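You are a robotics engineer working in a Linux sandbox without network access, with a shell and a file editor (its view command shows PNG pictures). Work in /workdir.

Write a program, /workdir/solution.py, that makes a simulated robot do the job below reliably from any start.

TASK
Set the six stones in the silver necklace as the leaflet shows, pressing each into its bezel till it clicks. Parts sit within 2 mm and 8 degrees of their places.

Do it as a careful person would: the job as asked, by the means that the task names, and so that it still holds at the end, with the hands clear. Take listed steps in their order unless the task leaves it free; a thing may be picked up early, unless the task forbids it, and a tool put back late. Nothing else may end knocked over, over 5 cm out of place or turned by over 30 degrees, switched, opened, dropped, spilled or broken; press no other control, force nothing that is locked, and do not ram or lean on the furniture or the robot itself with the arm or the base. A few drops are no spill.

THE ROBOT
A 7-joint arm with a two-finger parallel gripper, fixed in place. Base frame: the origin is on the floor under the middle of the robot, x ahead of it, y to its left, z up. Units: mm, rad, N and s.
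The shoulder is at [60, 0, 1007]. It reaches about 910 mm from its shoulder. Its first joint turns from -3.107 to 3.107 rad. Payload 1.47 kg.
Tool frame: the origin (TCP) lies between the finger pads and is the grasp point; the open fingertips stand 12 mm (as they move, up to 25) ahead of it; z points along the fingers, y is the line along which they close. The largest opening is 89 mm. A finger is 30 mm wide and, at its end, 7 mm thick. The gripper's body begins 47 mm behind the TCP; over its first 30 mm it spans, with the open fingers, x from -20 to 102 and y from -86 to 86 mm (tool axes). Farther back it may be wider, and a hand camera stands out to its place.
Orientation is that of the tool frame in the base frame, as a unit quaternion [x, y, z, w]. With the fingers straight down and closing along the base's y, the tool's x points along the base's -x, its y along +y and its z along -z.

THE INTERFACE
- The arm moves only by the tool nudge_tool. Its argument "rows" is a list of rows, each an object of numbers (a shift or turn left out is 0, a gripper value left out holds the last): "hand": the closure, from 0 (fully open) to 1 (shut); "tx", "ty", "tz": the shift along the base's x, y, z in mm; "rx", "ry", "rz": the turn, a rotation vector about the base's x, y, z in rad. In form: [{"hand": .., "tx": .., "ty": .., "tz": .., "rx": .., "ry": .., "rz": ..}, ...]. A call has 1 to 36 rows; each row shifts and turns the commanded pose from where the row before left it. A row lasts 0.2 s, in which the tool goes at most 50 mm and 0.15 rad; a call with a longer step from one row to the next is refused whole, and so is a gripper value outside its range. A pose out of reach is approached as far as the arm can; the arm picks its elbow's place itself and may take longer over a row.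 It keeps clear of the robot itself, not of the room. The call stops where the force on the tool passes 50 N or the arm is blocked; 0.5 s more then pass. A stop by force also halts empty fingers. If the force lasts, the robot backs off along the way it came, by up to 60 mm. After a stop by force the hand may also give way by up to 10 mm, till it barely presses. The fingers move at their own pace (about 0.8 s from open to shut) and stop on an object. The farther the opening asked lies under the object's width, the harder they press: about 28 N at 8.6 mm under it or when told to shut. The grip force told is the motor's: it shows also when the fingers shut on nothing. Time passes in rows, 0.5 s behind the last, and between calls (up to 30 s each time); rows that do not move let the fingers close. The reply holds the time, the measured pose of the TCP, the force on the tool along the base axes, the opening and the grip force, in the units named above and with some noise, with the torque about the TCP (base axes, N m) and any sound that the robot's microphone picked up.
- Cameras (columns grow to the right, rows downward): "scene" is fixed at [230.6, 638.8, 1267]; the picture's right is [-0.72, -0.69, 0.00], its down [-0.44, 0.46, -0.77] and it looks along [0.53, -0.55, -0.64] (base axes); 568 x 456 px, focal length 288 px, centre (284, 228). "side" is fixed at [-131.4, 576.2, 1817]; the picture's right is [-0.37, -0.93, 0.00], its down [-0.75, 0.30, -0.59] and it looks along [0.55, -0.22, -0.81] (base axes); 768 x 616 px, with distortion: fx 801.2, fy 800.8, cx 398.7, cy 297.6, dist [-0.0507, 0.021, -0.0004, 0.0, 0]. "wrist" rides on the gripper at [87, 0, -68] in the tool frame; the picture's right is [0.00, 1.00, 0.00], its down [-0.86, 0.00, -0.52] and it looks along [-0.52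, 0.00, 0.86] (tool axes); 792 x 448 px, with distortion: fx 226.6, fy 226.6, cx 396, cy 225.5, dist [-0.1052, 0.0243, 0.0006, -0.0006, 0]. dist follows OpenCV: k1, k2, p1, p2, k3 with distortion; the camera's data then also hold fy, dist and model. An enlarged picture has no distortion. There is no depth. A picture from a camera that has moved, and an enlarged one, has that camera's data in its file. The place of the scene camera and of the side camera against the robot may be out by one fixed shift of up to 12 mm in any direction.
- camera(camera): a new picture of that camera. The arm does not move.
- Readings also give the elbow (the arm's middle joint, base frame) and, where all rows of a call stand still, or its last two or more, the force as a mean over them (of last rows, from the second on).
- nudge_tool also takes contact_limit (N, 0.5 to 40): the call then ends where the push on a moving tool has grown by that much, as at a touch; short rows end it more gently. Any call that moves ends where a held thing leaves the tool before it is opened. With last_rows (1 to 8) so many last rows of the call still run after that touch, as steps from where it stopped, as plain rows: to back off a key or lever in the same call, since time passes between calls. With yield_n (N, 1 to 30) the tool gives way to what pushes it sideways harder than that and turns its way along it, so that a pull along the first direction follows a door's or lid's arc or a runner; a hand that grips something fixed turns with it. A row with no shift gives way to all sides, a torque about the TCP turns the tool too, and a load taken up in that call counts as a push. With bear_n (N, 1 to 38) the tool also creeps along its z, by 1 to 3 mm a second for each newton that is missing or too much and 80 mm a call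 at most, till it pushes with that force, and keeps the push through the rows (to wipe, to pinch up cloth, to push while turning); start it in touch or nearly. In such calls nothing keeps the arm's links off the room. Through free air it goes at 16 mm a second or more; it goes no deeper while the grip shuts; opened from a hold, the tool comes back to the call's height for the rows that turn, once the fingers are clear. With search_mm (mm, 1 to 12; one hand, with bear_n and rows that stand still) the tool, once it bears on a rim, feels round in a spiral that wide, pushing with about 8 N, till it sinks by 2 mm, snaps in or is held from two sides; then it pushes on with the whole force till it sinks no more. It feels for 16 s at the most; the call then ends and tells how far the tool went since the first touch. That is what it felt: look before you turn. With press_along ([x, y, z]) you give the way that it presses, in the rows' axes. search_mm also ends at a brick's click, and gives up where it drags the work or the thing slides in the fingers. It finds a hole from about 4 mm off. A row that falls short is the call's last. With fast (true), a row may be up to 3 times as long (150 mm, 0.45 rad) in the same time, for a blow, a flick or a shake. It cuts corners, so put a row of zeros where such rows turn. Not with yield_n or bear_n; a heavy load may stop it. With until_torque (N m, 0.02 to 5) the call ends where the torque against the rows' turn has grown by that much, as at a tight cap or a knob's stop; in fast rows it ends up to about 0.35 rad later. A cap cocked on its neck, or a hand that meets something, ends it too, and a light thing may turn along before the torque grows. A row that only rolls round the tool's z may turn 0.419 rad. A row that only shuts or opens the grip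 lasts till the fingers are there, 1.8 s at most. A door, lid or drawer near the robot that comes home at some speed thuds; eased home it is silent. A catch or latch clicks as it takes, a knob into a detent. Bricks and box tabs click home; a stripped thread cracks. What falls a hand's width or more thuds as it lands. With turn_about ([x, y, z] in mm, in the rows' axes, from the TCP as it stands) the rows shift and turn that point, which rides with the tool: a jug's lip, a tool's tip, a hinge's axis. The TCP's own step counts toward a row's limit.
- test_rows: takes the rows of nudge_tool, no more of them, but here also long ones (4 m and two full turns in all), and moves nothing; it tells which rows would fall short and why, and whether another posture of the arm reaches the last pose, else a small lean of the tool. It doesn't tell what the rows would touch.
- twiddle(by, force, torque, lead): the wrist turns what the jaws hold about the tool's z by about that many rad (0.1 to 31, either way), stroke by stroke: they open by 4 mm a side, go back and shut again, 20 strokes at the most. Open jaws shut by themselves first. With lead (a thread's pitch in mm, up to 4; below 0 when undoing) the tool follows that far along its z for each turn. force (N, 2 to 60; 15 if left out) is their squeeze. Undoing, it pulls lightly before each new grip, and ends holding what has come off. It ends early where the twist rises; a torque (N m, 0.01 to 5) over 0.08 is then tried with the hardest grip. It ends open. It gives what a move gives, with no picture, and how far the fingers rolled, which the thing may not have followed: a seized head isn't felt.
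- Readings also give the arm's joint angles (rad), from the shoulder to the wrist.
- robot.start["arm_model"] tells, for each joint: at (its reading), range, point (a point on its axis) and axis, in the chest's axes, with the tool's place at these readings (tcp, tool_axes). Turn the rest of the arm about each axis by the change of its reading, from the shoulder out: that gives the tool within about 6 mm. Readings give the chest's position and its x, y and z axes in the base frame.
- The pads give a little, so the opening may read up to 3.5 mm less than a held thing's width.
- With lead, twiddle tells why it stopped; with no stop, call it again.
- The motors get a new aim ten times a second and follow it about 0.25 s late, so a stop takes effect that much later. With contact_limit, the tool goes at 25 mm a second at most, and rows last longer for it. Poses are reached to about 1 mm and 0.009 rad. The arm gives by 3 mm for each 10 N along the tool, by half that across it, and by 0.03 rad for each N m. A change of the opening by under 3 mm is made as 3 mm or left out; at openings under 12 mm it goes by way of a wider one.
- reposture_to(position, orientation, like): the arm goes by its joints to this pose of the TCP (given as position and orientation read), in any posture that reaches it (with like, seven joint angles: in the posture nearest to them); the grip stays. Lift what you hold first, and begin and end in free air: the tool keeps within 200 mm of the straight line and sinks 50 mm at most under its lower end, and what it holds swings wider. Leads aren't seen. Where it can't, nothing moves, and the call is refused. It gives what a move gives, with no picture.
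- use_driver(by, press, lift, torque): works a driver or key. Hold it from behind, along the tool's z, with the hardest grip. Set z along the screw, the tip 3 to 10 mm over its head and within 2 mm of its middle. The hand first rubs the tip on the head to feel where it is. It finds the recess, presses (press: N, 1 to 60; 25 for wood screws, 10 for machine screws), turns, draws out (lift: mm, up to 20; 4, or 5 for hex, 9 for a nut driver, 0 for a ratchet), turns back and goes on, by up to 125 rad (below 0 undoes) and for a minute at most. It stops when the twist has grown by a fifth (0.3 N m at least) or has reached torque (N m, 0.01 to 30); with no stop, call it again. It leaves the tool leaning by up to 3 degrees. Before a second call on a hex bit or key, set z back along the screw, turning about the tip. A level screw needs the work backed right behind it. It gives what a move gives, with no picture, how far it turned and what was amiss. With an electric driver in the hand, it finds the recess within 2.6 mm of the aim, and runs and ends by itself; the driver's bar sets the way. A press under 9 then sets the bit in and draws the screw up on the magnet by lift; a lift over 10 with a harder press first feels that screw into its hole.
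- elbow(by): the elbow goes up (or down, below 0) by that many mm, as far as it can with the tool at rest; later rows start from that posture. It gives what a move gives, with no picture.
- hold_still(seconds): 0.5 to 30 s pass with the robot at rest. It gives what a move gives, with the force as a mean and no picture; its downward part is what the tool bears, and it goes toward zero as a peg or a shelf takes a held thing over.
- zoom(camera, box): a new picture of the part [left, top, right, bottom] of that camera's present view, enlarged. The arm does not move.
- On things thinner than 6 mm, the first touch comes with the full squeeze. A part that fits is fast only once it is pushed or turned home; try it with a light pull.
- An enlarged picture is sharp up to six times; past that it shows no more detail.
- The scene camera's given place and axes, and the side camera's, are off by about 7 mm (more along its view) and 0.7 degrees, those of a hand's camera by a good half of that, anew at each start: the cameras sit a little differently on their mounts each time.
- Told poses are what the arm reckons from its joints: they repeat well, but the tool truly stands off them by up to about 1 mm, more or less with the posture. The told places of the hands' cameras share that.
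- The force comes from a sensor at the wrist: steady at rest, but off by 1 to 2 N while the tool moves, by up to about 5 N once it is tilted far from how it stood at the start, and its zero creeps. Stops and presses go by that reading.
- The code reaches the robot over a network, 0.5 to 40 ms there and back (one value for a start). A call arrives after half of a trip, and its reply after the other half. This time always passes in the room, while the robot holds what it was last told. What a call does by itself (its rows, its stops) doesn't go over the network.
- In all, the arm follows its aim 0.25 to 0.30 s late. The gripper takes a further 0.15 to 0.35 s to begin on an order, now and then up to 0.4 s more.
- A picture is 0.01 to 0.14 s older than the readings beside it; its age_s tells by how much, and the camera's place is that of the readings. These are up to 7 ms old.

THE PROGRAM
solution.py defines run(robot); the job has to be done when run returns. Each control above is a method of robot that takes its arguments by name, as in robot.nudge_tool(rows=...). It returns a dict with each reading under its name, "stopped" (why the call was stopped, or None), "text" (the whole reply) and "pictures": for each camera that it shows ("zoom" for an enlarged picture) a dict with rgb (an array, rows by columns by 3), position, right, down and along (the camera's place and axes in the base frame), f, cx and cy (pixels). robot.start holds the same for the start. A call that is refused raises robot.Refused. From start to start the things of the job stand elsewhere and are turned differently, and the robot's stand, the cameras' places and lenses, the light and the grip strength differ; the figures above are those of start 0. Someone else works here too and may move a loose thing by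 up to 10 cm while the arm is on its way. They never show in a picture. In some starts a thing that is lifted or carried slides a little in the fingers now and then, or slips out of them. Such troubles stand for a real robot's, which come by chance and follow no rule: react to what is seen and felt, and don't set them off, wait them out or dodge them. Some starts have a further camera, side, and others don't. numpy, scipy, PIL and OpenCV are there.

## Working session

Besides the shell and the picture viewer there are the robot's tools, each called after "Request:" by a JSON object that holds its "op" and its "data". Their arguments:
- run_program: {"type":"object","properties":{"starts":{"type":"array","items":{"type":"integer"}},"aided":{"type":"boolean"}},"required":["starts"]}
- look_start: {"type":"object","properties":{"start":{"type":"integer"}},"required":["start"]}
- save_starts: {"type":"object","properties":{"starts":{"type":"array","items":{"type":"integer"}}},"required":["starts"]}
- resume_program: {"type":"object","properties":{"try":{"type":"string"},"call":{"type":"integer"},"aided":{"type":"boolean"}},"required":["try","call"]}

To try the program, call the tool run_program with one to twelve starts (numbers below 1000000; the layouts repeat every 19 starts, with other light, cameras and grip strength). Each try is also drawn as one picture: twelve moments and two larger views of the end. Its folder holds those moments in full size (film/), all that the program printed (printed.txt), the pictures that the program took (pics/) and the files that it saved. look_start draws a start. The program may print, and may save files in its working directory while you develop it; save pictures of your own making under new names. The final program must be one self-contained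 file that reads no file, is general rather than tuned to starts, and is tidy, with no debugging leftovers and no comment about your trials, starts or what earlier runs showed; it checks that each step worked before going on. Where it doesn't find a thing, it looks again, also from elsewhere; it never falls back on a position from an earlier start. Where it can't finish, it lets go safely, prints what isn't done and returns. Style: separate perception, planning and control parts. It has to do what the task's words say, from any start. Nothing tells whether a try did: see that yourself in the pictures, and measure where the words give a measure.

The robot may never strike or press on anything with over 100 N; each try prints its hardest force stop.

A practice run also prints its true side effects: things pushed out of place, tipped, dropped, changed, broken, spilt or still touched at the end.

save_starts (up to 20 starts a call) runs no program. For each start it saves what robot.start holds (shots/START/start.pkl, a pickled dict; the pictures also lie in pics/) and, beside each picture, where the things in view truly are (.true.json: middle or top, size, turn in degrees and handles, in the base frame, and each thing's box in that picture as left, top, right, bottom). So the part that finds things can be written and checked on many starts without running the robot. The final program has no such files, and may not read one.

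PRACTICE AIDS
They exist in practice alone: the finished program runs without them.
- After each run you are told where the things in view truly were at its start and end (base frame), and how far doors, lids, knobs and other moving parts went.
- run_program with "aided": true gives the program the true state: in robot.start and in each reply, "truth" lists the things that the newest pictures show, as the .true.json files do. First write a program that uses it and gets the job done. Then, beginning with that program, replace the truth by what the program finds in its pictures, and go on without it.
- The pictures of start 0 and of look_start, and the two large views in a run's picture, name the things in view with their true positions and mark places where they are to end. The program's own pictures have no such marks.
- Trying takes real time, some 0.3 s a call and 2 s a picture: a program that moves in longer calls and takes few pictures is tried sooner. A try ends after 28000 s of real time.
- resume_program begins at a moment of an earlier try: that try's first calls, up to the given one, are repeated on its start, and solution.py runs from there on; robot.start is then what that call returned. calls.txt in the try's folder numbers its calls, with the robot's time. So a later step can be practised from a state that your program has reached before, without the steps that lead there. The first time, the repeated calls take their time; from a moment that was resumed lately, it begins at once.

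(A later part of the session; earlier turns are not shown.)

```bash
cd /workdir && cat src/a_models.py src/b_percept.py
```

```text
"""Sets six stones into the bezels of a necklace, in the leaflet's order.

The file has five parts: the shapes of the things, perception, planning,
control, and the job that ties them together. Units are mm, rad, N and s.
"""
import itertools
from dataclasses import dataclass
from functools import cached_property

import cv2
import numpy as np
from scipy import ndimage
from scipy.optimize import least_squares
from scipy.spatial.transform import Rotation

UP = np.array([0.0, 0.0, 1.0])
DEG = np.pi / 180


def unit(v):
    return v / np.linalg.norm(v, axis=-1, keepdims=True)


def wrap(angle):
    return (angle + np.pi) % (2 * np.pi) - np.pi


def heading(v):
    return np.arctan2(v[1], v[0])


def level(angle):
    """The level unit vector with that heading."""
    return np.array([np.cos(angle), np.sin(angle), 0.0])


def turn(rotvec):
    return Rotation.from_rotvec(rotvec).as_matrix()


def rotvec_of(matrix):
    return Rotation.from_matrix(matrix).as_rotvec()


def angle_between(a, b):
    return np.arccos(np.clip(unit(a) @ unit(b), -1.0, 1.0))


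def at_height(xy, z):
    xy = np.asarray(xy, float)[..., :2]
    return np.concatenate([xy, np.full(xy.shape[:-1] + (1,), float(z))], -1)


@dataclass
class Pose:
    """A frame: its origin and its axes (as columns) in the parent frame."""
    p: np.ndarray
    R: np.ndarray

    def apply(self, points):
        return points @ self.R.T + self.p

    def local(self, points):
        return (points - self.p) @ self.R

    def inverse(self):
        return Pose(-self.p @ self.R, self.R.T)

    def shifted(self, by):
        return Pose(self.p + by, self.R)

    def __matmul__(self, other):
        return Pose(self.apply(other.p), self.R @ other.R)


def flat_pose(x, y, z, yaw):
    return Pose(np.array([x, y, z], float), turn(UP * yaw))


# ======================================================================
# Shapes of the things
# ======================================================================

MAT_HALF = (87.0, 73.0)      # the maroon mat; its middle is the block's origin
MAT_CORNER = 14.5
MAT_HEIGHT = 22.0            # over the table
BLOCK_HALF = (95.0, 80.0)
PLATE_TOP = 2.0              # this and the next two are heights over the mat
RIM_TOP = 6.0
LOOSE_BACK = 2.6             # the back of a stone that lies in its bezel, not yet pressed
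CLICK_DEPTH = 1.2            # how far it sinks as it clicks
PAD_HALF = (57.5, 85.0)
PAD_FACE_HALF = (54.5, 82.0)
PAD_HEIGHT = 10.0
STONE_HEIGHT = 13.0
STONE_WALL = 8.0             # height of the straight wall under the dome


def rounded_rectangle(half, corner, count=24):
    """Points round a rectangle, and their outward normals."""
    a, b = half[0] - corner, half[1] - corner
    points, normals = [], []
    for t in np.linspace(-0.95, 0.95, count):
        for s in (1, -1):
            points += [(t * a, s * half[1]), (s * half[0], t * b)]
            normals += [(0, s), (s, 0)]
    return np.array(points), np.array(normals, float)


def collar(angle, side):
    """A point of the collar plate; side is 1 at its outer and -1 at its inner edge."""
    radius = 85.0 + side * (17.87 - 12.6 * angle ** 2 + 2.3 * angle ** 4)
    return np.stack([radius * np.sin(angle), 69.15 - radius * np.cos(angle)], -1)


def plate_edge():
    """Points on the edge of the silver plate, and their outward normals."""
    points, normals = [], []
    angles = np.linspace(-0.97, 0.97, 56)
    for side in (1, -1):
        use = angles[(np.abs(np.abs(angles) - 0.83) > 0.09) & ((np.abs(angles) > 0.06) | (side < 0))]
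        along = unit(collar(use + 1e-3, side) - collar(use, side))
        points.append(collar(use, side))
        normals.append(side * along[:, ::-1] * [1, -1])
    for end in (1.002, -1.002):
        points.append(collar(np.full(5, end), np.linspace(-0.8, 0.8, 5)))
        normals.append(np.tile(np.sign(end) * np.array([np.cos(end), np.sin(end)]), (5, 1)))
    return np.vstack(points), np.vstack(normals)


@dataclass(eq=False)
class Cut:
    """A kind of stone. Its frame is at the middle of its box, z through the dome."""
    name: str
    outline: np.ndarray      # the flat back, anticlockwise
    colour: tuple            # log(R/G), log(B/G) against the table's colour
    grip_angles: tuple       # directions across which its walls are parallel
    symmetry: int            # look-alike turns about z; 0 for a round stone

    @cached_property
    def vertices(self):
        dome, rise = np.linspace(0, 0.5 * np.pi, 6, endpoint=False), STONE_HEIGHT - STONE_WALL
        rings = [(1.0, 0.0)] + [(np.cos(t) ** 1.15, STONE_WALL + rise * np.sin(t) ** 1.15) for t in dome]
        points = [at_height(self.outline * scale, z) for scale, z in rings] + [[UP * STONE_HEIGHT]]
        return np.vstack(points) - UP * STONE_HEIGHT / 2

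    @cached_property
    def radius(self):
        return np.linalg.norm(self.outline, axis=1).max()

    def width(self, angle):
        return np.ptp(self.outline @ level(angle)[:2])


def make_cuts():
    t = np.linspace(0, 2 * np.pi, 32, endpoint=False)
    c, s = np.cos(t), np.sin(t)
    ring = np.stack([c, s], 1)
    cushion = ring * 11.0 / ((np.abs(c + s) ** 5 + np.abs(c - s) ** 5)[:, None] / 2) ** 0.2
    drop = np.stack([c * (1 - 0.33 * s), s], 1)
    drop *= np.array([10.0, 13.5]) / drop.max(0)
    return (Cut("blue oval", ring * [16.0, 11.5], (0.10, 0.80), (90 * DEG,), 2),
            Cut("red teardrop", drop, (1.15, 0.0), (0.0,), 1),
            Cut("green square", cushion, (-0.55, -0.27), (45 * DEG, 135 * DEG), 4),
            Cut("yellow round", ring * 8.0, (0.45, -0.90), tuple(np.arange(0, 180, 15) * DEG), 0))


OVAL, TEARDROP, SQUARE, ROUND = CUTS = make_cuts()


@dataclass(eq=False)
class Bezel:
    name: str
    cut: Cut
    place: tuple             # in the block's frame

    def seat(self, block):
        """Where the stone's frame is when it lies in the bezel, before it is pressed."""
        return block @ flat_pose(*self.place, LOOSE_BACK + STONE_HEIGHT / 2, 0.0)


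# In the order of the leaflet's steps.
BEZELS = (Bezel("middle", OVAL, (0.0, -15.9)),
          Bezel("pendant", TEARDROP, (0.0, -53.3)),
          Bezel("inner left", SQUARE, (-37.1, -7.3)),
          Bezel("inner right", SQUARE, (37.1, -7.3)),
          Bezel("outer left", ROUND, (-62.55, 11.4)),
          Bezel("outer right", ROUND, (62.55, 11.4)))


@dataclass(eq=False)
class Stone:
    cut: Cut
    pose: Pose
    misfit: float = 0.0      # how badly its outline matched the pictures

    @property
    def tilt(self):
        return angle_between(self.pose.R[:, 2], UP)

    @property
    def points(self):
        return self.pose.apply(self.cut.vertices)

    def lies_in(self, bezel, block):
        seat = bezel.seat(block).inverse() @ self.pose
        turned = wrap(heading(seat.R[:, 0]) * self.cut.symmetry) / max(self.cut.symmetry, 1)
        return (self.cut is bezel.cut and np.linalg.norm(seat.p[:2]) < 2.0 and abs(seat.p[2]) < 2.5
                and self.tilt < 12 * DEG and abs(turned) < 10 * DEG)


FAR = 30.0                   # distances are not told apart beyond this


class Grid:
    """A square of cells on a level plane."""

    def __init__(self, middle, half, cell):
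        self.cell, self.corner = cell, np.asarray(middle[:2], float) - half
        steps = np.arange(0, 2 * half, cell)
        self.xy = self.corner + np.stack(np.meshgrid(steps, steps), -1)

    def fill(self, polygon):
        """The mask of the cells inside a polygon."""
        corners = np.rint((np.asarray(polygon)[:, :2] - self.corner) / self.cell * 16).astype(np.int32)
        return cv2.fillPoly(np.zeros(self.xy.shape[:2], np.uint8), [corners], 1, shift=4) > 0

    def outside(self, mask):
        """Each cell's distance from the mask's edge; below 0 within the mask."""
        away, within = (np.minimum(cv2.distanceTransform(m.astype(np.uint8), cv2.DIST_L2, cv2.DIST_MASK_PRECISE), 1e4)
                        for m in (~mask, mask))
        return np.where(mask, 0.5 - within, away - 0.5) * self.cell

    def read(self, field, points):
        at = (points[..., 1::-1] - self.corner[::-1]) / self.cell
        return ndimage.map_coordinates(field, at.reshape(-1, 2).T, order=1, mode="nearest").reshape(at.shape[:-1])


@dataclass
class Slab:
    """An upright prism: a level shape, as the distances from its edge in a frame on its top face."""
    top: Pose
    grid: Grid
    field: np.ndarray

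    @classmethod
    def of(cls, top, outline, grow=0.0, cell=0.5):
        grid = Grid((0, 0), np.abs(outline).max() + grow + FAR, cell)
        return cls(top, grid, grid.outside(grid.fill(outline)) - grow + cell / 2)

    def aside(self, points):
        return self.grid.read(self.field, self.top.local(points))

    def distance(self, points):
        aside, above = self.aside(points), points[..., 2] - self.top.p[2]
        return np.hypot(np.maximum(aside, 0), np.maximum(above, 0)) + np.minimum(np.maximum(aside, above), 0)


@dataclass
class Ground:
    """The table with things on it, each made of slabs."""
    table_z: float
    slabs: list

    def plus(self, slabs):
        return Ground(self.table_z, self.slabs + slabs)

    def distance(self, points, far=FAR):
        """How far the points are from anything solid; below 0 inside."""
        found = np.minimum(points[..., 2] - self.table_z, far)
        for slab in self.slabs:
            low = points[..., 2] < slab.top.p[2] + far
            found[low] = np.minimum(found[low], slab.distance(points[low]))
        return found

    def height(self, xy, margin=0.0):
        """The top of what stands at these places, or within a margin of them."""
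        points = at_height(xy, 0)
        return np.max([np.full(points.shape[:-1], self.table_z)]
                      + [np.where(s.aside(points) < margin, s.top.p[2], self.table_z) for s in self.slabs], 0)


def rectangle(half):
    return np.array([(1, 1), (-1, 1), (-1, -1), (1, -1)]) * np.asarray(half)


def block_slabs(block, filled):
    """The block with its plate, the rims of the bezels, and the stones in the filled ones."""
    angles = np.linspace(-1.0, 1.0, 40)
    slabs = [Slab.of(block, rectangle(BLOCK_HALF)),
             Slab.of(block.shifted(UP * PLATE_TOP), np.vstack([collar(angles, 1), collar(angles[::-1], -1)]))]
    for bezel in BEZELS:
        seat = block @ flat_pose(*bezel.place, 0.0, 0.0)
        rim = Slab.of(seat.shifted(UP * RIM_TOP), bezel.cut.outline, 1.35, cell=0.25)
        slabs.append(Slab(rim.top, rim.grid, np.abs(rim.field) - 0.85))
        if bezel in filled:
            back = LOOSE_BACK - CLICK_DEPTH
            slabs += [Slab.of(seat.shifted(UP * (back + height)), bezel.cut.outline * scale)
                      for height, scale in ((STONE_WALL + 1.5, 1.0), (STONE_HEIGHT, 0.8))]
    return slabs


# ======================================================================
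# Perception
# ======================================================================

class View:
    """A picture with its camera. `mount` corrects the camera's told place."""

    def __init__(self, picture, mount=None):
        self.rgb = np.asarray(picture["rgb"])
        u, _, vt = np.linalg.svd(np.column_stack([picture[k] for k in ("right", "down", "along")]))
        self.told = Pose(np.array(picture["position"], float), u @ vt)
        self.focal = np.array([picture["f"], picture.get("fy", picture["f"])], float)
        self.centre = np.array([picture["cx"], picture["cy"]], float)
        self.dist = np.array(picture.get("dist", np.zeros(5)), float)
        self.remount(np.zeros(6) if mount is None else mount)

    def remount(self, mount):
        self.pose = self.told @ Pose(mount[:3], turn(mount[3:]))

    def project(self, points):
        v = self.pose.local(points)
        depth = np.where(v[..., 2] > 1.0, v[..., 2], np.nan)
        x, y = v[..., 0] / depth, v[..., 1] / depth
        k1, k2, p1, p2, k3 = self.dist
        r2 = x * x + y * y
        k = 1 + r2 * (k1 + r2 * (k2 + r2 * k3))
        bent = np.stack([x * k + 2 * p1 * x * y + p2 * (r2 + 2 * x * x),
                         y * k + p1 * (r2 + 2 * y * y) + 2 * p2 * x * y], -1)
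        return np.nan_to_num(self.centre + self.focal * bent, nan=-1e4)

    def on_plane(self, pixels, z):
        """Where the rays of these pixels meet the level plane at height z."""
        bent = ((pixels - self.centre) / self.focal).reshape(-1, 1, 2)
        xy = cv2.undistortPointsIter(bent, np.eye(3), self.dist, None, None, (cv2.TERM_CRITERIA_COUNT, 30, 0))
        rays = at_height(xy[:, 0], 1.0) @ self.pose.R.T
        return self.pose.p + rays * ((z - self.pose.p[2]) / np.minimum(rays[:, 2:], -1e-3))

    def sample(self, image, points, outside=np.nan):
        """The values of an image of this view at points in the room."""
        uv = np.clip(self.project(points), -1e4, 1e4).astype(np.float32)
        flat = uv.reshape(-1, uv.shape[-2], 2)
        values = cv2.remap(image, flat, None, cv2.INTER_LINEAR, borderValue=(outside,) * 4)
        return values.reshape(uv.shape[:-1] + image.shape[2:])

    @cached_property
    def smooth(self):
        return cv2.GaussianBlur(self.rgb.astype(np.float32), (0, 0), 0.7)

    @cached_property
    def light(self):
        return self.smooth[..., 1] / max(np.median(self.smooth[..., 1]), 20.0)

    @cached_property
    def chroma(self):
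        return chroma_of(self.smooth)


def chroma_of(rgb):
    """log(R/G) and log(B/G): the colour with the brightness taken out."""
    log = np.log(rgb + 4.0)
    return log[..., ::2] - log[..., 1:2]


def table_colour(views):
    """The chroma of the green table top, which all other colours are held against."""
    chroma = np.vstack([v.chroma[::3, ::3][v.light[::3, ::3] > 0.4] for v in views])
    green = chroma[(chroma.sum(1) < -0.24) & (np.abs(chroma[:, 0] - chroma[:, 1]) < 0.5)]
    return np.median(green, 0) if len(green) > 200 else np.array([-0.17, -0.25])


def disc(radius):
    return cv2.getStructuringElement(cv2.MORPH_ELLIPSE, (2 * radius + 1,) * 2)


def table_mask(view, tint):
    """The pixels that show the table top; dark things that mirror its green are left out."""
    off = view.chroma - tint
    greener = -off.sum(-1) / 2
    warmer = (off[..., 0] - off[..., 1]) / 2
    mask = (greener > 0.42 * tint.sum() / 2) & (greener < 0.16) & (np.abs(warmer) < 0.13)
    around = cv2.morphologyEx(view.light, cv2.MORPH_CLOSE, disc(14))
    mask &= (view.light > 0.25) & (view.smooth[..., 0] < 245) & (view.light > 0.62 * np.minimum(around, 1.2))
    return cv2.morphologyEx(mask.astype(np.uint8), cv2.MORPH_OPEN, disc(3)) > 0


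def likeness(chroma, tint, cut):
    """About 1 where the colour is the stone's, and 0 or less on the table, pad and fingers."""
    colour = np.array(cut.colour)
    off = chroma - tint
    along = off @ colour / (colour @ colour)
    aside = np.abs(off @ (colour[::-1] * [1, -1])) / (colour @ colour)
    return (along - 0.8 * aside).astype(np.float32)


# ---- The block and the pad -------------------------------------------

def block_guesses(view):
    """Rough poses of the block in one view, as (score, pose), best first."""
    angles = np.linspace(-0.9, 0.9, 25)
    silver = np.vstack([collar(angles, 0.0), [(0, -48), (0, -53), (0, -58)]])
    bare = np.vstack([collar(angles[4:-4], -2.4), collar(angles[2:9], 2.2), collar(angles[-9:-2], 2.2)])
    redness = view.chroma[..., 0] - table_colour([view])[0]
    guesses = []
    for limit in (0.3, 0.38, 0.46, 0.56):
        red = ((redness > limit) & (view.light < 1.1)).astype(np.uint8)
        joined = cv2.morphologyEx(red, cv2.MORPH_CLOSE, np.ones((3, 3)))
        for contour in cv2.findContours(joined, cv2.RETR_EXTERNAL, cv2.CHAIN_APPROX_NONE)[0]:
            if cv2.contourArea(contour) < 250:
                continue
            below = view.pose.p[2] - 100.0
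            flat = view.on_plane(contour[:, 0].astype(float), below)[:, :2].astype(np.float32)
            middle, (w, h), degrees = cv2.minAreaRect(flat)
            if min(w, h) < 1 or abs(max(w, h) / min(w, h) - MAT_HALF[0] / MAT_HALF[1]) > 0.15:
                continue
            scale = np.sqrt(4 * MAT_HALF[0] * MAT_HALF[1] / (w * h))
            centre = view.pose.p + scale * (at_height(middle, below) - view.pose.p)
            filled = cv2.contourArea(cv2.convexHull(flat)) / (w * h)
            for yaw in degrees * DEG + (w < h) * np.pi / 2 + np.array([0, np.pi]):
                pose = flat_pose(*centre, yaw)
                shares = [view.sample(red.astype(np.float32), pose.apply(at_height(xy, 0)), 0.5).mean()
                          for xy in (bare, silver)]
                guesses.append((filled * (shares[0] - shares[1]), pose))
    return sorted((g for g in guesses if g[0] > 0.55), key=lambda g: -g[0])


def falling_edges(view, image, points, normals, reach, least):
    """Looks along each normal for the steepest fall of an image.

    Gives the indices of the points that have one, the pixel where it is, and the edge's normal there.
    """
    steps = np.linspace(-reach, reach, 61)
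    step = steps[1] - steps[0]
    lines = points[:, None] + normals[:, None] * steps[:, None]
    fall = -ndimage.gaussian_filter1d(view.sample(image, lines), max(0.25, reach / 16) / step, order=1) / step
    seen = np.isfinite(fall).all(1)
    fall = np.nan_to_num(fall)
    best = fall.argmax(1)
    found = np.nonzero(seen & (fall.max(1) > least) & (best > 0) & (best < len(steps) - 1))[0]
    if not len(found):
        return found, np.zeros((0, 2)), np.zeros((0, 2))
    along = view.project(points[found] + np.cross(UP, normals[found])) - view.project(points[found])
    return found, view.project(lines[found, best[found]]), unit(along[:, ::-1] * [1, -1])


def fit_outlines(views, outlines, pose, reaches, mount=None, height_known=True):
    """Fits a level thing's x, y and yaw to the edges in the views.

    An outline is (points, normals, image of a view, least fall). A mount, if given, is fitted too.
    Gives the pose, the mount and the share of edges that fit.
    """
    state = np.r_[pose.p, heading(pose.R[:, 0]), np.zeros(6) if mount is None else mount]
    free = [0, 1, 3] + ([] if height_known else [2]) + ([] if mount is None else list(range(4, 10)))
    start, spread = state.copy(), np.array([1e3, 1e3, 1e3, 1e3, 3, 3, 3, 0.01, 0.01, 0.01])

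    def place(values):
        state[free] = values
        for view in views if mount is not None else ():
            view.remount(state[4:])
        return flat_pose(*state[:4])

    def errors(values):
        at = place(values)
        pixels = [((view.project(at.apply(points)) - uv) * normal).sum(1) for view, points, uv, normal in matches]
        return np.concatenate(pixels + [(state - start) / spread])

    for reach in reaches:
        pose, matches = place(state[free]), []
        for view in views:
            for points, normals, image, least in outlines:
                found, uv, normal = falling_edges(view, image(view), pose.apply(points), normals @ pose.R.T,
                                                  reach, least)
                matches.append((view, points[found], uv, normal))
        fit = least_squares(errors, state[free], loss="cauchy", f_scale=max(0.4, reach / 5), x_scale="jac",
                            max_nfev=25)
        pose = place(fit.x)
    share = (np.abs(fit.fun[:-len(state)]) < 1.0).sum() / (len(views) * sum(len(o[0]) for o in outlines))
    return pose, state[4:], share


def block_outlines():
    mat, plate = rounded_rectangle(MAT_HALF, MAT_CORNER), plate_edge()
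    return [(at_height(mat[0], 0), at_height(mat[1], 0), lambda v: v.chroma[..., 0].copy(), 0.04),
            (at_height(plate[0], PLATE_TOP), at_height(plate[1], 0), lambda v: v.light, 0.1)]


def calibrate(views, block, height_known):
    """The block's pose and the hand camera's true mount, from views with the hand turned many ways."""
    return fit_outlines(views, block_outlines(), block, (7, 5, 3, 1.5, 1.5), np.zeros(6), height_known)


def fit_block(views, block, reaches=(5, 2, 1.2)):
    pose, _, share = fit_outlines(views, block_outlines(), block, reaches)
    return pose, share


def track_block(views, block):
    """The block's pose after it may have been moved, or None where the views do not show it."""
    best = fit_block(views, block)
    if best[1] < 0.3:
        for view in views:
            for _, guess in block_guesses(view)[:1]:
                place = view.on_plane(view.project(guess.p[None]), block.p[2])[0]
                best = max(best, fit_block(views, Pose(place, guess.R), (9, 5, 2, 1.2)), key=lambda b: b[1])
    return best[0] if best[1] > 0.2 else None


def find_pad(views, tint, table_z, around):
    """The pose of the white pad's face, or None."""
    grid, z = Grid(around, 450, 2.0), table_z + PAD_HEIGHT
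    pale = []
    for view in views:
        table = table_mask(view, tint)
        bright = view.light > 1.15 * np.median(view.light[table]) if table.any() else False
        white = (np.linalg.norm(view.chroma - tint - [0.24, 0.16], axis=-1) < 0.2) | (view.smooth.min(-1) > 215)
        pale.append((bright & white & ~table).astype(np.float32))
    layers = np.array([view.sample(image, at_height(grid.xy, z)) for view, image in zip(views, pale)])
    agreed = np.nansum(layers, 0) > 0.5 * np.maximum(np.isfinite(layers).sum(0), 2)
    agreed = cv2.morphologyEx(agreed.astype(np.uint8), cv2.MORPH_OPEN, np.ones((3, 3)))
    points, normals = rounded_rectangle(PAD_FACE_HALF, 3.0)
    outline = [(at_height(points, 0), at_height(normals, 0), lambda v: v.light, 0.15)]
    best = (0.2, None)
    for contour in cv2.findContours(agreed, cv2.RETR_EXTERNAL, cv2.CHAIN_APPROX_NONE)[0]:
        middle, (w, h), degrees = cv2.minAreaRect((grid.corner + contour[:, 0] * grid.cell).astype(np.float32))
        if np.abs(np.sort([w, h]) - 2 * np.array(PAD_FACE_HALF)).max() < 30:
            guess = flat_pose(*middle, z, degrees * DEG + (w > h) * np.pi / 2)
            pose, _, share = fit_outlines(views, outline, guess, (14, 6, 2.5))
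            best = max(best, (share, pose), key=lambda b: b[0])
    return best[1]
```

```bash
cd /workdir && cat src/c_stones.py src/d_survey.py src/e_bench.py
```

```text
# ---- The stones -------------------------------------------------------

class Silhouette:
    """The outline of a stone in one view, in mm on a plane that faces the camera."""
    HALF, CELL, COUNT = 27.0, 0.2, 64

    def __init__(self, view, tint, cut, near):
        self.eye = view.pose.p
        self.range = np.linalg.norm(near - self.eye)
        sight = (near - self.eye) / self.range
        right = unit(np.cross(view.pose.R[:, 1], sight))
        self.axes = np.column_stack([right, np.cross(sight, right), sight])
        steps = np.arange(-self.HALF, self.HALF, self.CELL)
        plane = at_height(np.stack(np.meshgrid(steps, steps), -1), 0)
        self.patch = view.sample(view.smooth, near + plane @ self.axes.T, 0.0)
        self.points = self.trace(likeness(chroma_of(self.patch), tint, cut), cut)

    def trace(self, score, cut):
        score = cv2.GaussianBlur(score, (0, 0), 1.0)
        backdrop = np.percentile([score[0], score[-1], score[:, 0], score[:, -1]], 80)
        mask = cv2.morphologyEx((score > np.clip(backdrop + 0.2, 0.33, 0.7)).astype(np.uint8), cv2.MORPH_OPEN, np.ones((3, 3)))
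        middle = (self.HALF / self.CELL,) * 2
        contours = [c for c in cv2.findContours(mask, cv2.RETR_EXTERNAL, cv2.CHAIN_APPROX_NONE)[0]
                    if cv2.contourArea(c) * self.CELL ** 2 > 30]
        if not contours:
            return None
        contour = max(contours, key=lambda c: cv2.pointPolygonTest(c, middle, True))
        hull = cv2.convexHull(contour)
        if cv2.contourArea(hull) * self.CELL ** 2 < 1.1 * np.pi * cut.radius * (cut.radius + 2.0):
            contour = hull
        loop = np.vstack([contour[:, 0], contour[:1, 0]]) * self.CELL - self.HALF
        run = np.r_[0, np.cumsum(np.linalg.norm(np.diff(loop, axis=0), axis=1))]
        at = np.linspace(0, run[-1], self.COUNT, endpoint=False)
        return np.stack([np.interp(at, run, loop[:, 0]), np.interp(at, run, loop[:, 1])], 1)

    def gaps(self, cut, origins, axes, directions):
        """How far each outline point lies outside the stone, for many poses at once.

        Also gives the slope of that against a shift and a turn of the stone, and how far the point is to
        be trusted: a stone's lower parts are dark and mirror the table, so there the outline falls short.
        """
        arms = np.einsum("hij,vj->hvi", axes, cut.vertices)
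        seen = (arms + (origins - self.eye)[:, None]) @ self.axes
        angles = np.linspace(0, 2 * np.pi, directions, endpoint=False)
        normals = np.stack([np.cos(angles), np.sin(angles)])
        reach = (seen[..., :2] * (self.range / seen[..., 2:])).astype(np.float32) @ normals.astype(np.float32)
        outermost = reach.argmax(1)
        beyond = self.points @ normals - np.take_along_axis(reach, outermost[:, None], 1)
        facing, gap = beyond.argmax(2), beyond.max(2)
        outward = (normals.T @ self.axes[:, :2].T)[facing]
        arm = np.take_along_axis(arms, np.take_along_axis(outermost, facing, 1)[..., None], 1)
        trust = np.where(gap > 0, 1.5, np.interp(outward[..., 2], (-0.25, 0.0), (0.1, 1.0)))
        return gap, -np.concatenate([outward, np.cross(arm, outward)], -1), trust


def gaps_to_ground(ground, cut, origins, axes):
    """How far a stone in these poses floats over the ground, and the slope of that."""
    arms = np.einsum("hij,vj->hvi", axes, cut.vertices)
    distance = ground.distance(arms + origins[:, None], far=8.0)
    near = np.exp(-(distance - distance.min(1, keepdims=True)) / 0.15)
    arm = np.einsum("hv,hvi->hi", near / near.sum(1, keepdims=True), arms)
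    probes = ground.distance((origins + arm)[:, None] + 0.5 * np.vstack([np.eye(3), -np.eye(3)]))
    outward = probes[:, :3] - probes[:, 3:]
    return distance.min(1), np.concatenate([outward, np.cross(arm, outward)], -1)


def settle(cut, silhouettes, origins, axes, scales, ground=None, stiffness=np.zeros((6, 6)), directions=96):
    """Moves each trial pose of a stone till it fits the silhouettes. Gives the poses and their misfits.

    With a ground the stone has to rest on it. `stiffness` holds a pose where it began.
    """
    def measure():
        parts = [s.gaps(cut, origins, axes, directions) for s in silhouettes]
        afloat = gaps_to_ground(ground, cut, origins, axes) if ground else (np.zeros(len(axes)), np.zeros((len(axes), 6)))
        return [np.concatenate([part[i] for part in parts], 1) for i in range(3)] + list(afloat)

    moved = np.zeros((len(origins), 6))
    for scale in scales:
        gap, slope, trust, afloat, lift = measure()
        weight = trust / (1 + (gap / scale) ** 2)
        normal = (np.einsum("hn,hni,hnj->hij", weight, slope, slope) + 40 * lift[:, :, None] * lift[:, None]
                  + np.diag([0.5] * 3 + [12.0] * 3) + stiffness)
        pull = np.einsum("hn,hni,hn->hi", weight, slope, gap) + 40 * lift * afloat[:, None] + moved @ stiffness
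        step = -np.linalg.solve(normal, pull[..., None])[..., 0]
        moved += step
        origins, axes = origins + step[:, :3], turn(step[:, 3:]) @ axes
    gap, _, trust, afloat, _ = measure()
    return origins, axes, (trust * gap ** 2 / (gap ** 2 + 0.6 ** 2)).mean(1) + 0.08 * afloat ** 2


def trial_axes(cut):
    """Orientations that between them come near any way in which a stone can lie."""
    spins = {0: [0], 4: [0, 45], 2: [0, 60, 120], 1: range(0, 360, 60)}[cut.symmetry]
    leans = [(0, 0), (180, 0)] + [(tilt, way + tilt) for tilt in (45, 90, 135) for way in range(0, 360, 60)]
    return np.array([turn(level(way * DEG) * tilt * DEG) @ turn(UP * spin * DEG)
                     for tilt, way in leans for spin in spins])


def silhouettes_of(views, tint, cut, near):
    return [s for s in (Silhouette(v, tint, cut, near) for v in views) if s.points is not None]


def fit_stone(views, tint, cut, near, ground):
    """The stone near that place, however it lies, and by what factor the next best way of lying fits worse."""
    silhouettes = silhouettes_of(views, tint, cut, near)
    if len(silhouettes) < 2:
        return None, 0.0
    axes = trial_axes(cut)
    origins, axes, misfit = settle(cut, silhouettes, np.tile(near, (len(axes), 1)), axes,
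                                   (6, 4, 3, 2, 1.5, 1, 1, 0.7, 0.7), ground, directions=40)
    keep = np.argsort(misfit)[:20]
    origins, axes, misfit = settle(cut, silhouettes, origins[keep], axes[keep], (0.7, 0.5, 0.5) + (0.35,) * 9, ground)
    best = misfit.argmin()
    unlike = axes[:, :, 2] @ axes[best, :, 2] < np.cos(35 * DEG)
    lead = misfit[unlike].min() / misfit[best] if unlike.any() else np.inf
    stone = Stone(cut, Pose(origins[best], axes[best]), misfit[best])
    under = ground.height(stone.pose.p)
    if stone.tilt < 15 * DEG and ground.height(stone.points, -1.0).max() < under + 0.5:
        flat = flat_pose(*stone.pose.p[:2], under + STONE_HEIGHT / 2, heading(stone.pose.R[:, 0]))
        origins, axes, _ = settle(cut, silhouettes, flat.p[None], flat.R[None], (0.5,) + (0.35,) * 5,
                                  stiffness=np.diag([0, 0, 1e6, 1e8, 1e8, 0]))
        stone.pose = Pose(origins[0], axes[0])
    return stone, lead


def stone_is_there(view, tint, stone):
    """Whether a view shows the stone where it was measured. Glare may hide a part of it."""
    return any(np.percentile(s.gaps(stone.cut, stone.pose.p[None], stone.pose.R[None], 96)[0], 90) < 2.8
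               for s in silhouettes_of([view], tint, stone.cut, stone.pose.p))


# ---- The whole table --------------------------------------------------

@dataclass(eq=False)
class Sighting:
    """A patch of a stone's colour and size."""
    cut: Cut
    place: np.ndarray
    score: float


def spot_stones(views, tint, ground, around, radius):
    """Places that look like a stone in most of the views that show them, the likeliest first."""
    grid = Grid(around, radius + 30, 2.0)
    points = at_height(grid.xy, 0) + UP * (ground.height(grid.xy)[..., None] + STONE_WALL)
    chromas = [view.sample(view.chroma, points) for view in views]
    sightings = []
    for cut in CUTS:
        reach = np.arange(-18, 19) * grid.cell
        radii = np.hypot(*np.meshgrid(reach, reach))
        core, ring = radii < 0.62 * cut.radius, np.abs(radii - cut.radius - 13) < 4
        scores = []
        for view, chroma in zip(views, chromas):
            like = np.nan_to_num(likeness(chroma, tint, cut)).clip(0, 0.8)
            _, patches, sizes, _ = cv2.connectedComponentsWithStats((like > 0.62).astype(np.uint8))
            large = (sizes[:, cv2.CC_STAT_AREA] * grid.cell ** 2 > 2600)[patches] & (patches > 0)
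            inner, outer = (cv2.filter2D(like, -1, kernel / kernel.sum()) for kernel in (core, ring))
            steep = unit(view.pose.p - points)[..., 2] > 0.55
            scores.append(np.where(np.isfinite(chroma[..., 0]) & steep, (inner - 1.3 * outer) * ~large, -9.0))
        scores = np.sort(scores, 0)[::-1]
        shown = (scores > -9).sum(0)
        kept = np.arange(len(views))[:, None, None] < np.maximum(np.ceil(0.75 * shown), min(len(views), 2))
        score = (scores.clip(0) * kept).sum(0) / kept.sum(0)
        peaks = (score > 0.33) & (score == cv2.dilate(score, (radii < 14).astype(np.uint8)))
        peaks &= np.linalg.norm(grid.xy - around[:2], axis=-1) < radius
        sightings += [Sighting(cut, place, value) for place, value in zip(points[peaks], score[peaks])]
    return sorted(sightings, key=lambda s: -s.score)


class Clutter:
    """What else stands on the table, found by where the views do not show its green top.

    Slim things, like the bottles, are carved down to their outline by the rays that pass them. Wide
    ones, like the tray and the leaflet, are taken to rise from their foot as steeply as an easel.
    """
    SLIM_HEIGHTS = (0, 7, 14, 22, 32, 44, 56, 68, 80, 92)
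    WIDE_HEIGHTS = (35, 60, 92, 130, 170, 220, 280, 350)
    STEEPEST = 2.8

    def __init__(self, grid, passed, ground):
        self.grid, self.passed, self.table_z = grid, passed, ground.table_z
        self.known = ground.height(grid.xy) > self.table_z
        shaded = [slab.aside(at_height(grid.xy, 0)) < 0.7 * (slab.top.p[2] - self.table_z) for slab in ground.slabs]
        self.floor = self.largest(np.any(shaded + [passed[0]], 0))
        self.table = self.hull(self.floor)
        gap = self.hull(self.table | (np.linalg.norm(grid.xy, axis=-1) < 330)) & ~self.table
        self.gap = grid.outside(grid.outside(gap) < -10) < 22
        self.wide = ~(self.floor | self.gap) & (grid.outside(grid.outside(~(self.floor | self.gap)) < -32) < 48)

    @classmethod
    def rays(cls, grid, views, tint, table_z):
        """For each height, the cells through which some view sees the table."""
        masks = [table_mask(view, tint).astype(np.float32) for view in views]
        return np.array([np.any([view.sample(mask, at_height(grid.xy, table_z + height), 0.0) > 0.8
                                 for view, mask in zip(views, masks)], 0) for height in cls.SLIM_HEIGHTS])

    def largest(self, mask):
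        labels, _ = ndimage.label(self.grid.outside(mask) < -4)
        return mask & (self.grid.outside(labels == 1 + np.bincount(labels.ravel())[1:].argmax()) < 12)

    def hull(self, mask):
        return self.grid.fill(cv2.convexHull(self.grid.xy[mask].astype(np.float32))[:, 0])

    def slabs(self, without=None):
        """The clutter as slabs, leaving out a stone that is about to be taken."""
        grid = self.grid
        lifted = np.zeros_like(self.known)
        if without is not None:
            footprint = cv2.convexHull(without.points[:, :2].astype(np.float32))[:, 0]
            lifted = grid.outside(grid.fill(footprint)) < 3.5
        slim = ~(self.floor | self.gap | self.wide | lifted)
        foot = (grid.outside(grid.outside(slim) < -2.5) < 6) & ~(lifted | self.known)
        waist = grid.outside(grid.outside(foot & ~self.passed[3] & ~self.passed[4]) < -2.5) < 7
        layers = [(12.0, ~self.table), (1e3, ~(self.table | self.gap))]
        layers += [(top, (foot if top < 25 else waist) & ~passed) for top, passed in zip(self.SLIM_HEIGHTS[1:], self.passed)]
        depth = -grid.outside(self.wide & ~lifted)
        layers += [(top, depth * self.STEEPEST > max(low - self.WIDE_HEIGHTS[0] / 2, 0))
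                   for low, top in zip((0,) + self.WIDE_HEIGHTS, self.WIDE_HEIGHTS)]
        return [Slab(flat_pose(0, 0, self.table_z + top, 0), grid, grid.outside(mask)) for top, mask in layers]


class Bench:
    """What is known of the table and the things on it."""

    def __init__(self, block, views):
        self.block, self.pad, self.filled, self.sightings = block, None, [], []
        self.tint = table_colour(views)
        self.grid, self.clutter = Grid(block.p, 560, 2.0), None

    @property
    def table_z(self):
        return self.block.p[2] - MAT_HEIGHT

    @property
    def middle(self):
        """The middle of the part of the table where the work is done."""
        return at_height(self.block.p if self.pad is None else (self.block.p + self.pad.p) / 2, self.table_z)

    @property
    def ground(self):
        pad = [] if self.pad is None else [Slab.of(Pose(at_height(self.pad.p, self.table_z + PAD_HEIGHT), self.pad.R),
                                                   rectangle(PAD_HALF))]
        return Ground(self.table_z, pad + block_slabs(self.block, self.filled))

    def update(self, views, around, radius):
        """Takes in new views. Within the radius they replace what was known."""
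        block = track_block(views, self.block)
        if block is not None and np.abs(self.block.apply(np.eye(3) * 80) - block.apply(np.eye(3) * 80)).max() > 1.5:
            self.block = block
        self.pad = find_pad(views, self.tint, self.table_z, self.middle) or self.pad
        ground = self.ground
        passed = Clutter.rays(self.grid, views, self.tint, self.table_z)
        if self.clutter is not None:
            passed |= self.clutter.passed & (np.linalg.norm(self.grid.xy - around[:2], axis=-1) > radius)
        self.clutter = Clutter(self.grid, passed, ground)
        kept = [s for s in self.sightings if np.linalg.norm((s.place - around)[:2]) > radius]
        self.sightings = [s for s in kept + spot_stones(views, self.tint, ground, around, radius) if self.is_loose(s.place)]

    def is_loose(self, place):
        """Whether a loose stone can be there: on the open table, and not in a bezel that is done."""
        on_table, in_wide = (self.grid.read(self.grid.outside(mask), place) for mask in (self.clutter.table, self.clutter.wide))
        return (on_table < 0 and in_wide > -14
                and all(np.linalg.norm((b.seat(self.block).p - place)[:2]) > b.cut.radius + 2 for b in self.filled))

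    def forget(self, place):
        self.sightings = [s for s in self.sightings if np.linalg.norm((s.place - place)[:2]) > 11]

    def obstacles(self, without=None):
        """The slabs of things that must not be touched, and of low ones, like other stones."""
        slabs, ground = self.clutter.slabs(without), self.ground
        tall, small = ([s for s in slabs if (s.top.p[2] > self.table_z + 25) == high] for high in (True, False))
        for sighting in self.sightings:
            if without is None or np.linalg.norm((sighting.place - without.pose.p)[:2]) > 11:
                top = flat_pose(*sighting.place[:2], ground.height(sighting.place) + STONE_HEIGHT + 2, 0.0)
                small.append(Slab.of(top, ROUND.outline / ROUND.radius * sighting.cut.radius, cell=1.0))
        return tall, small
```

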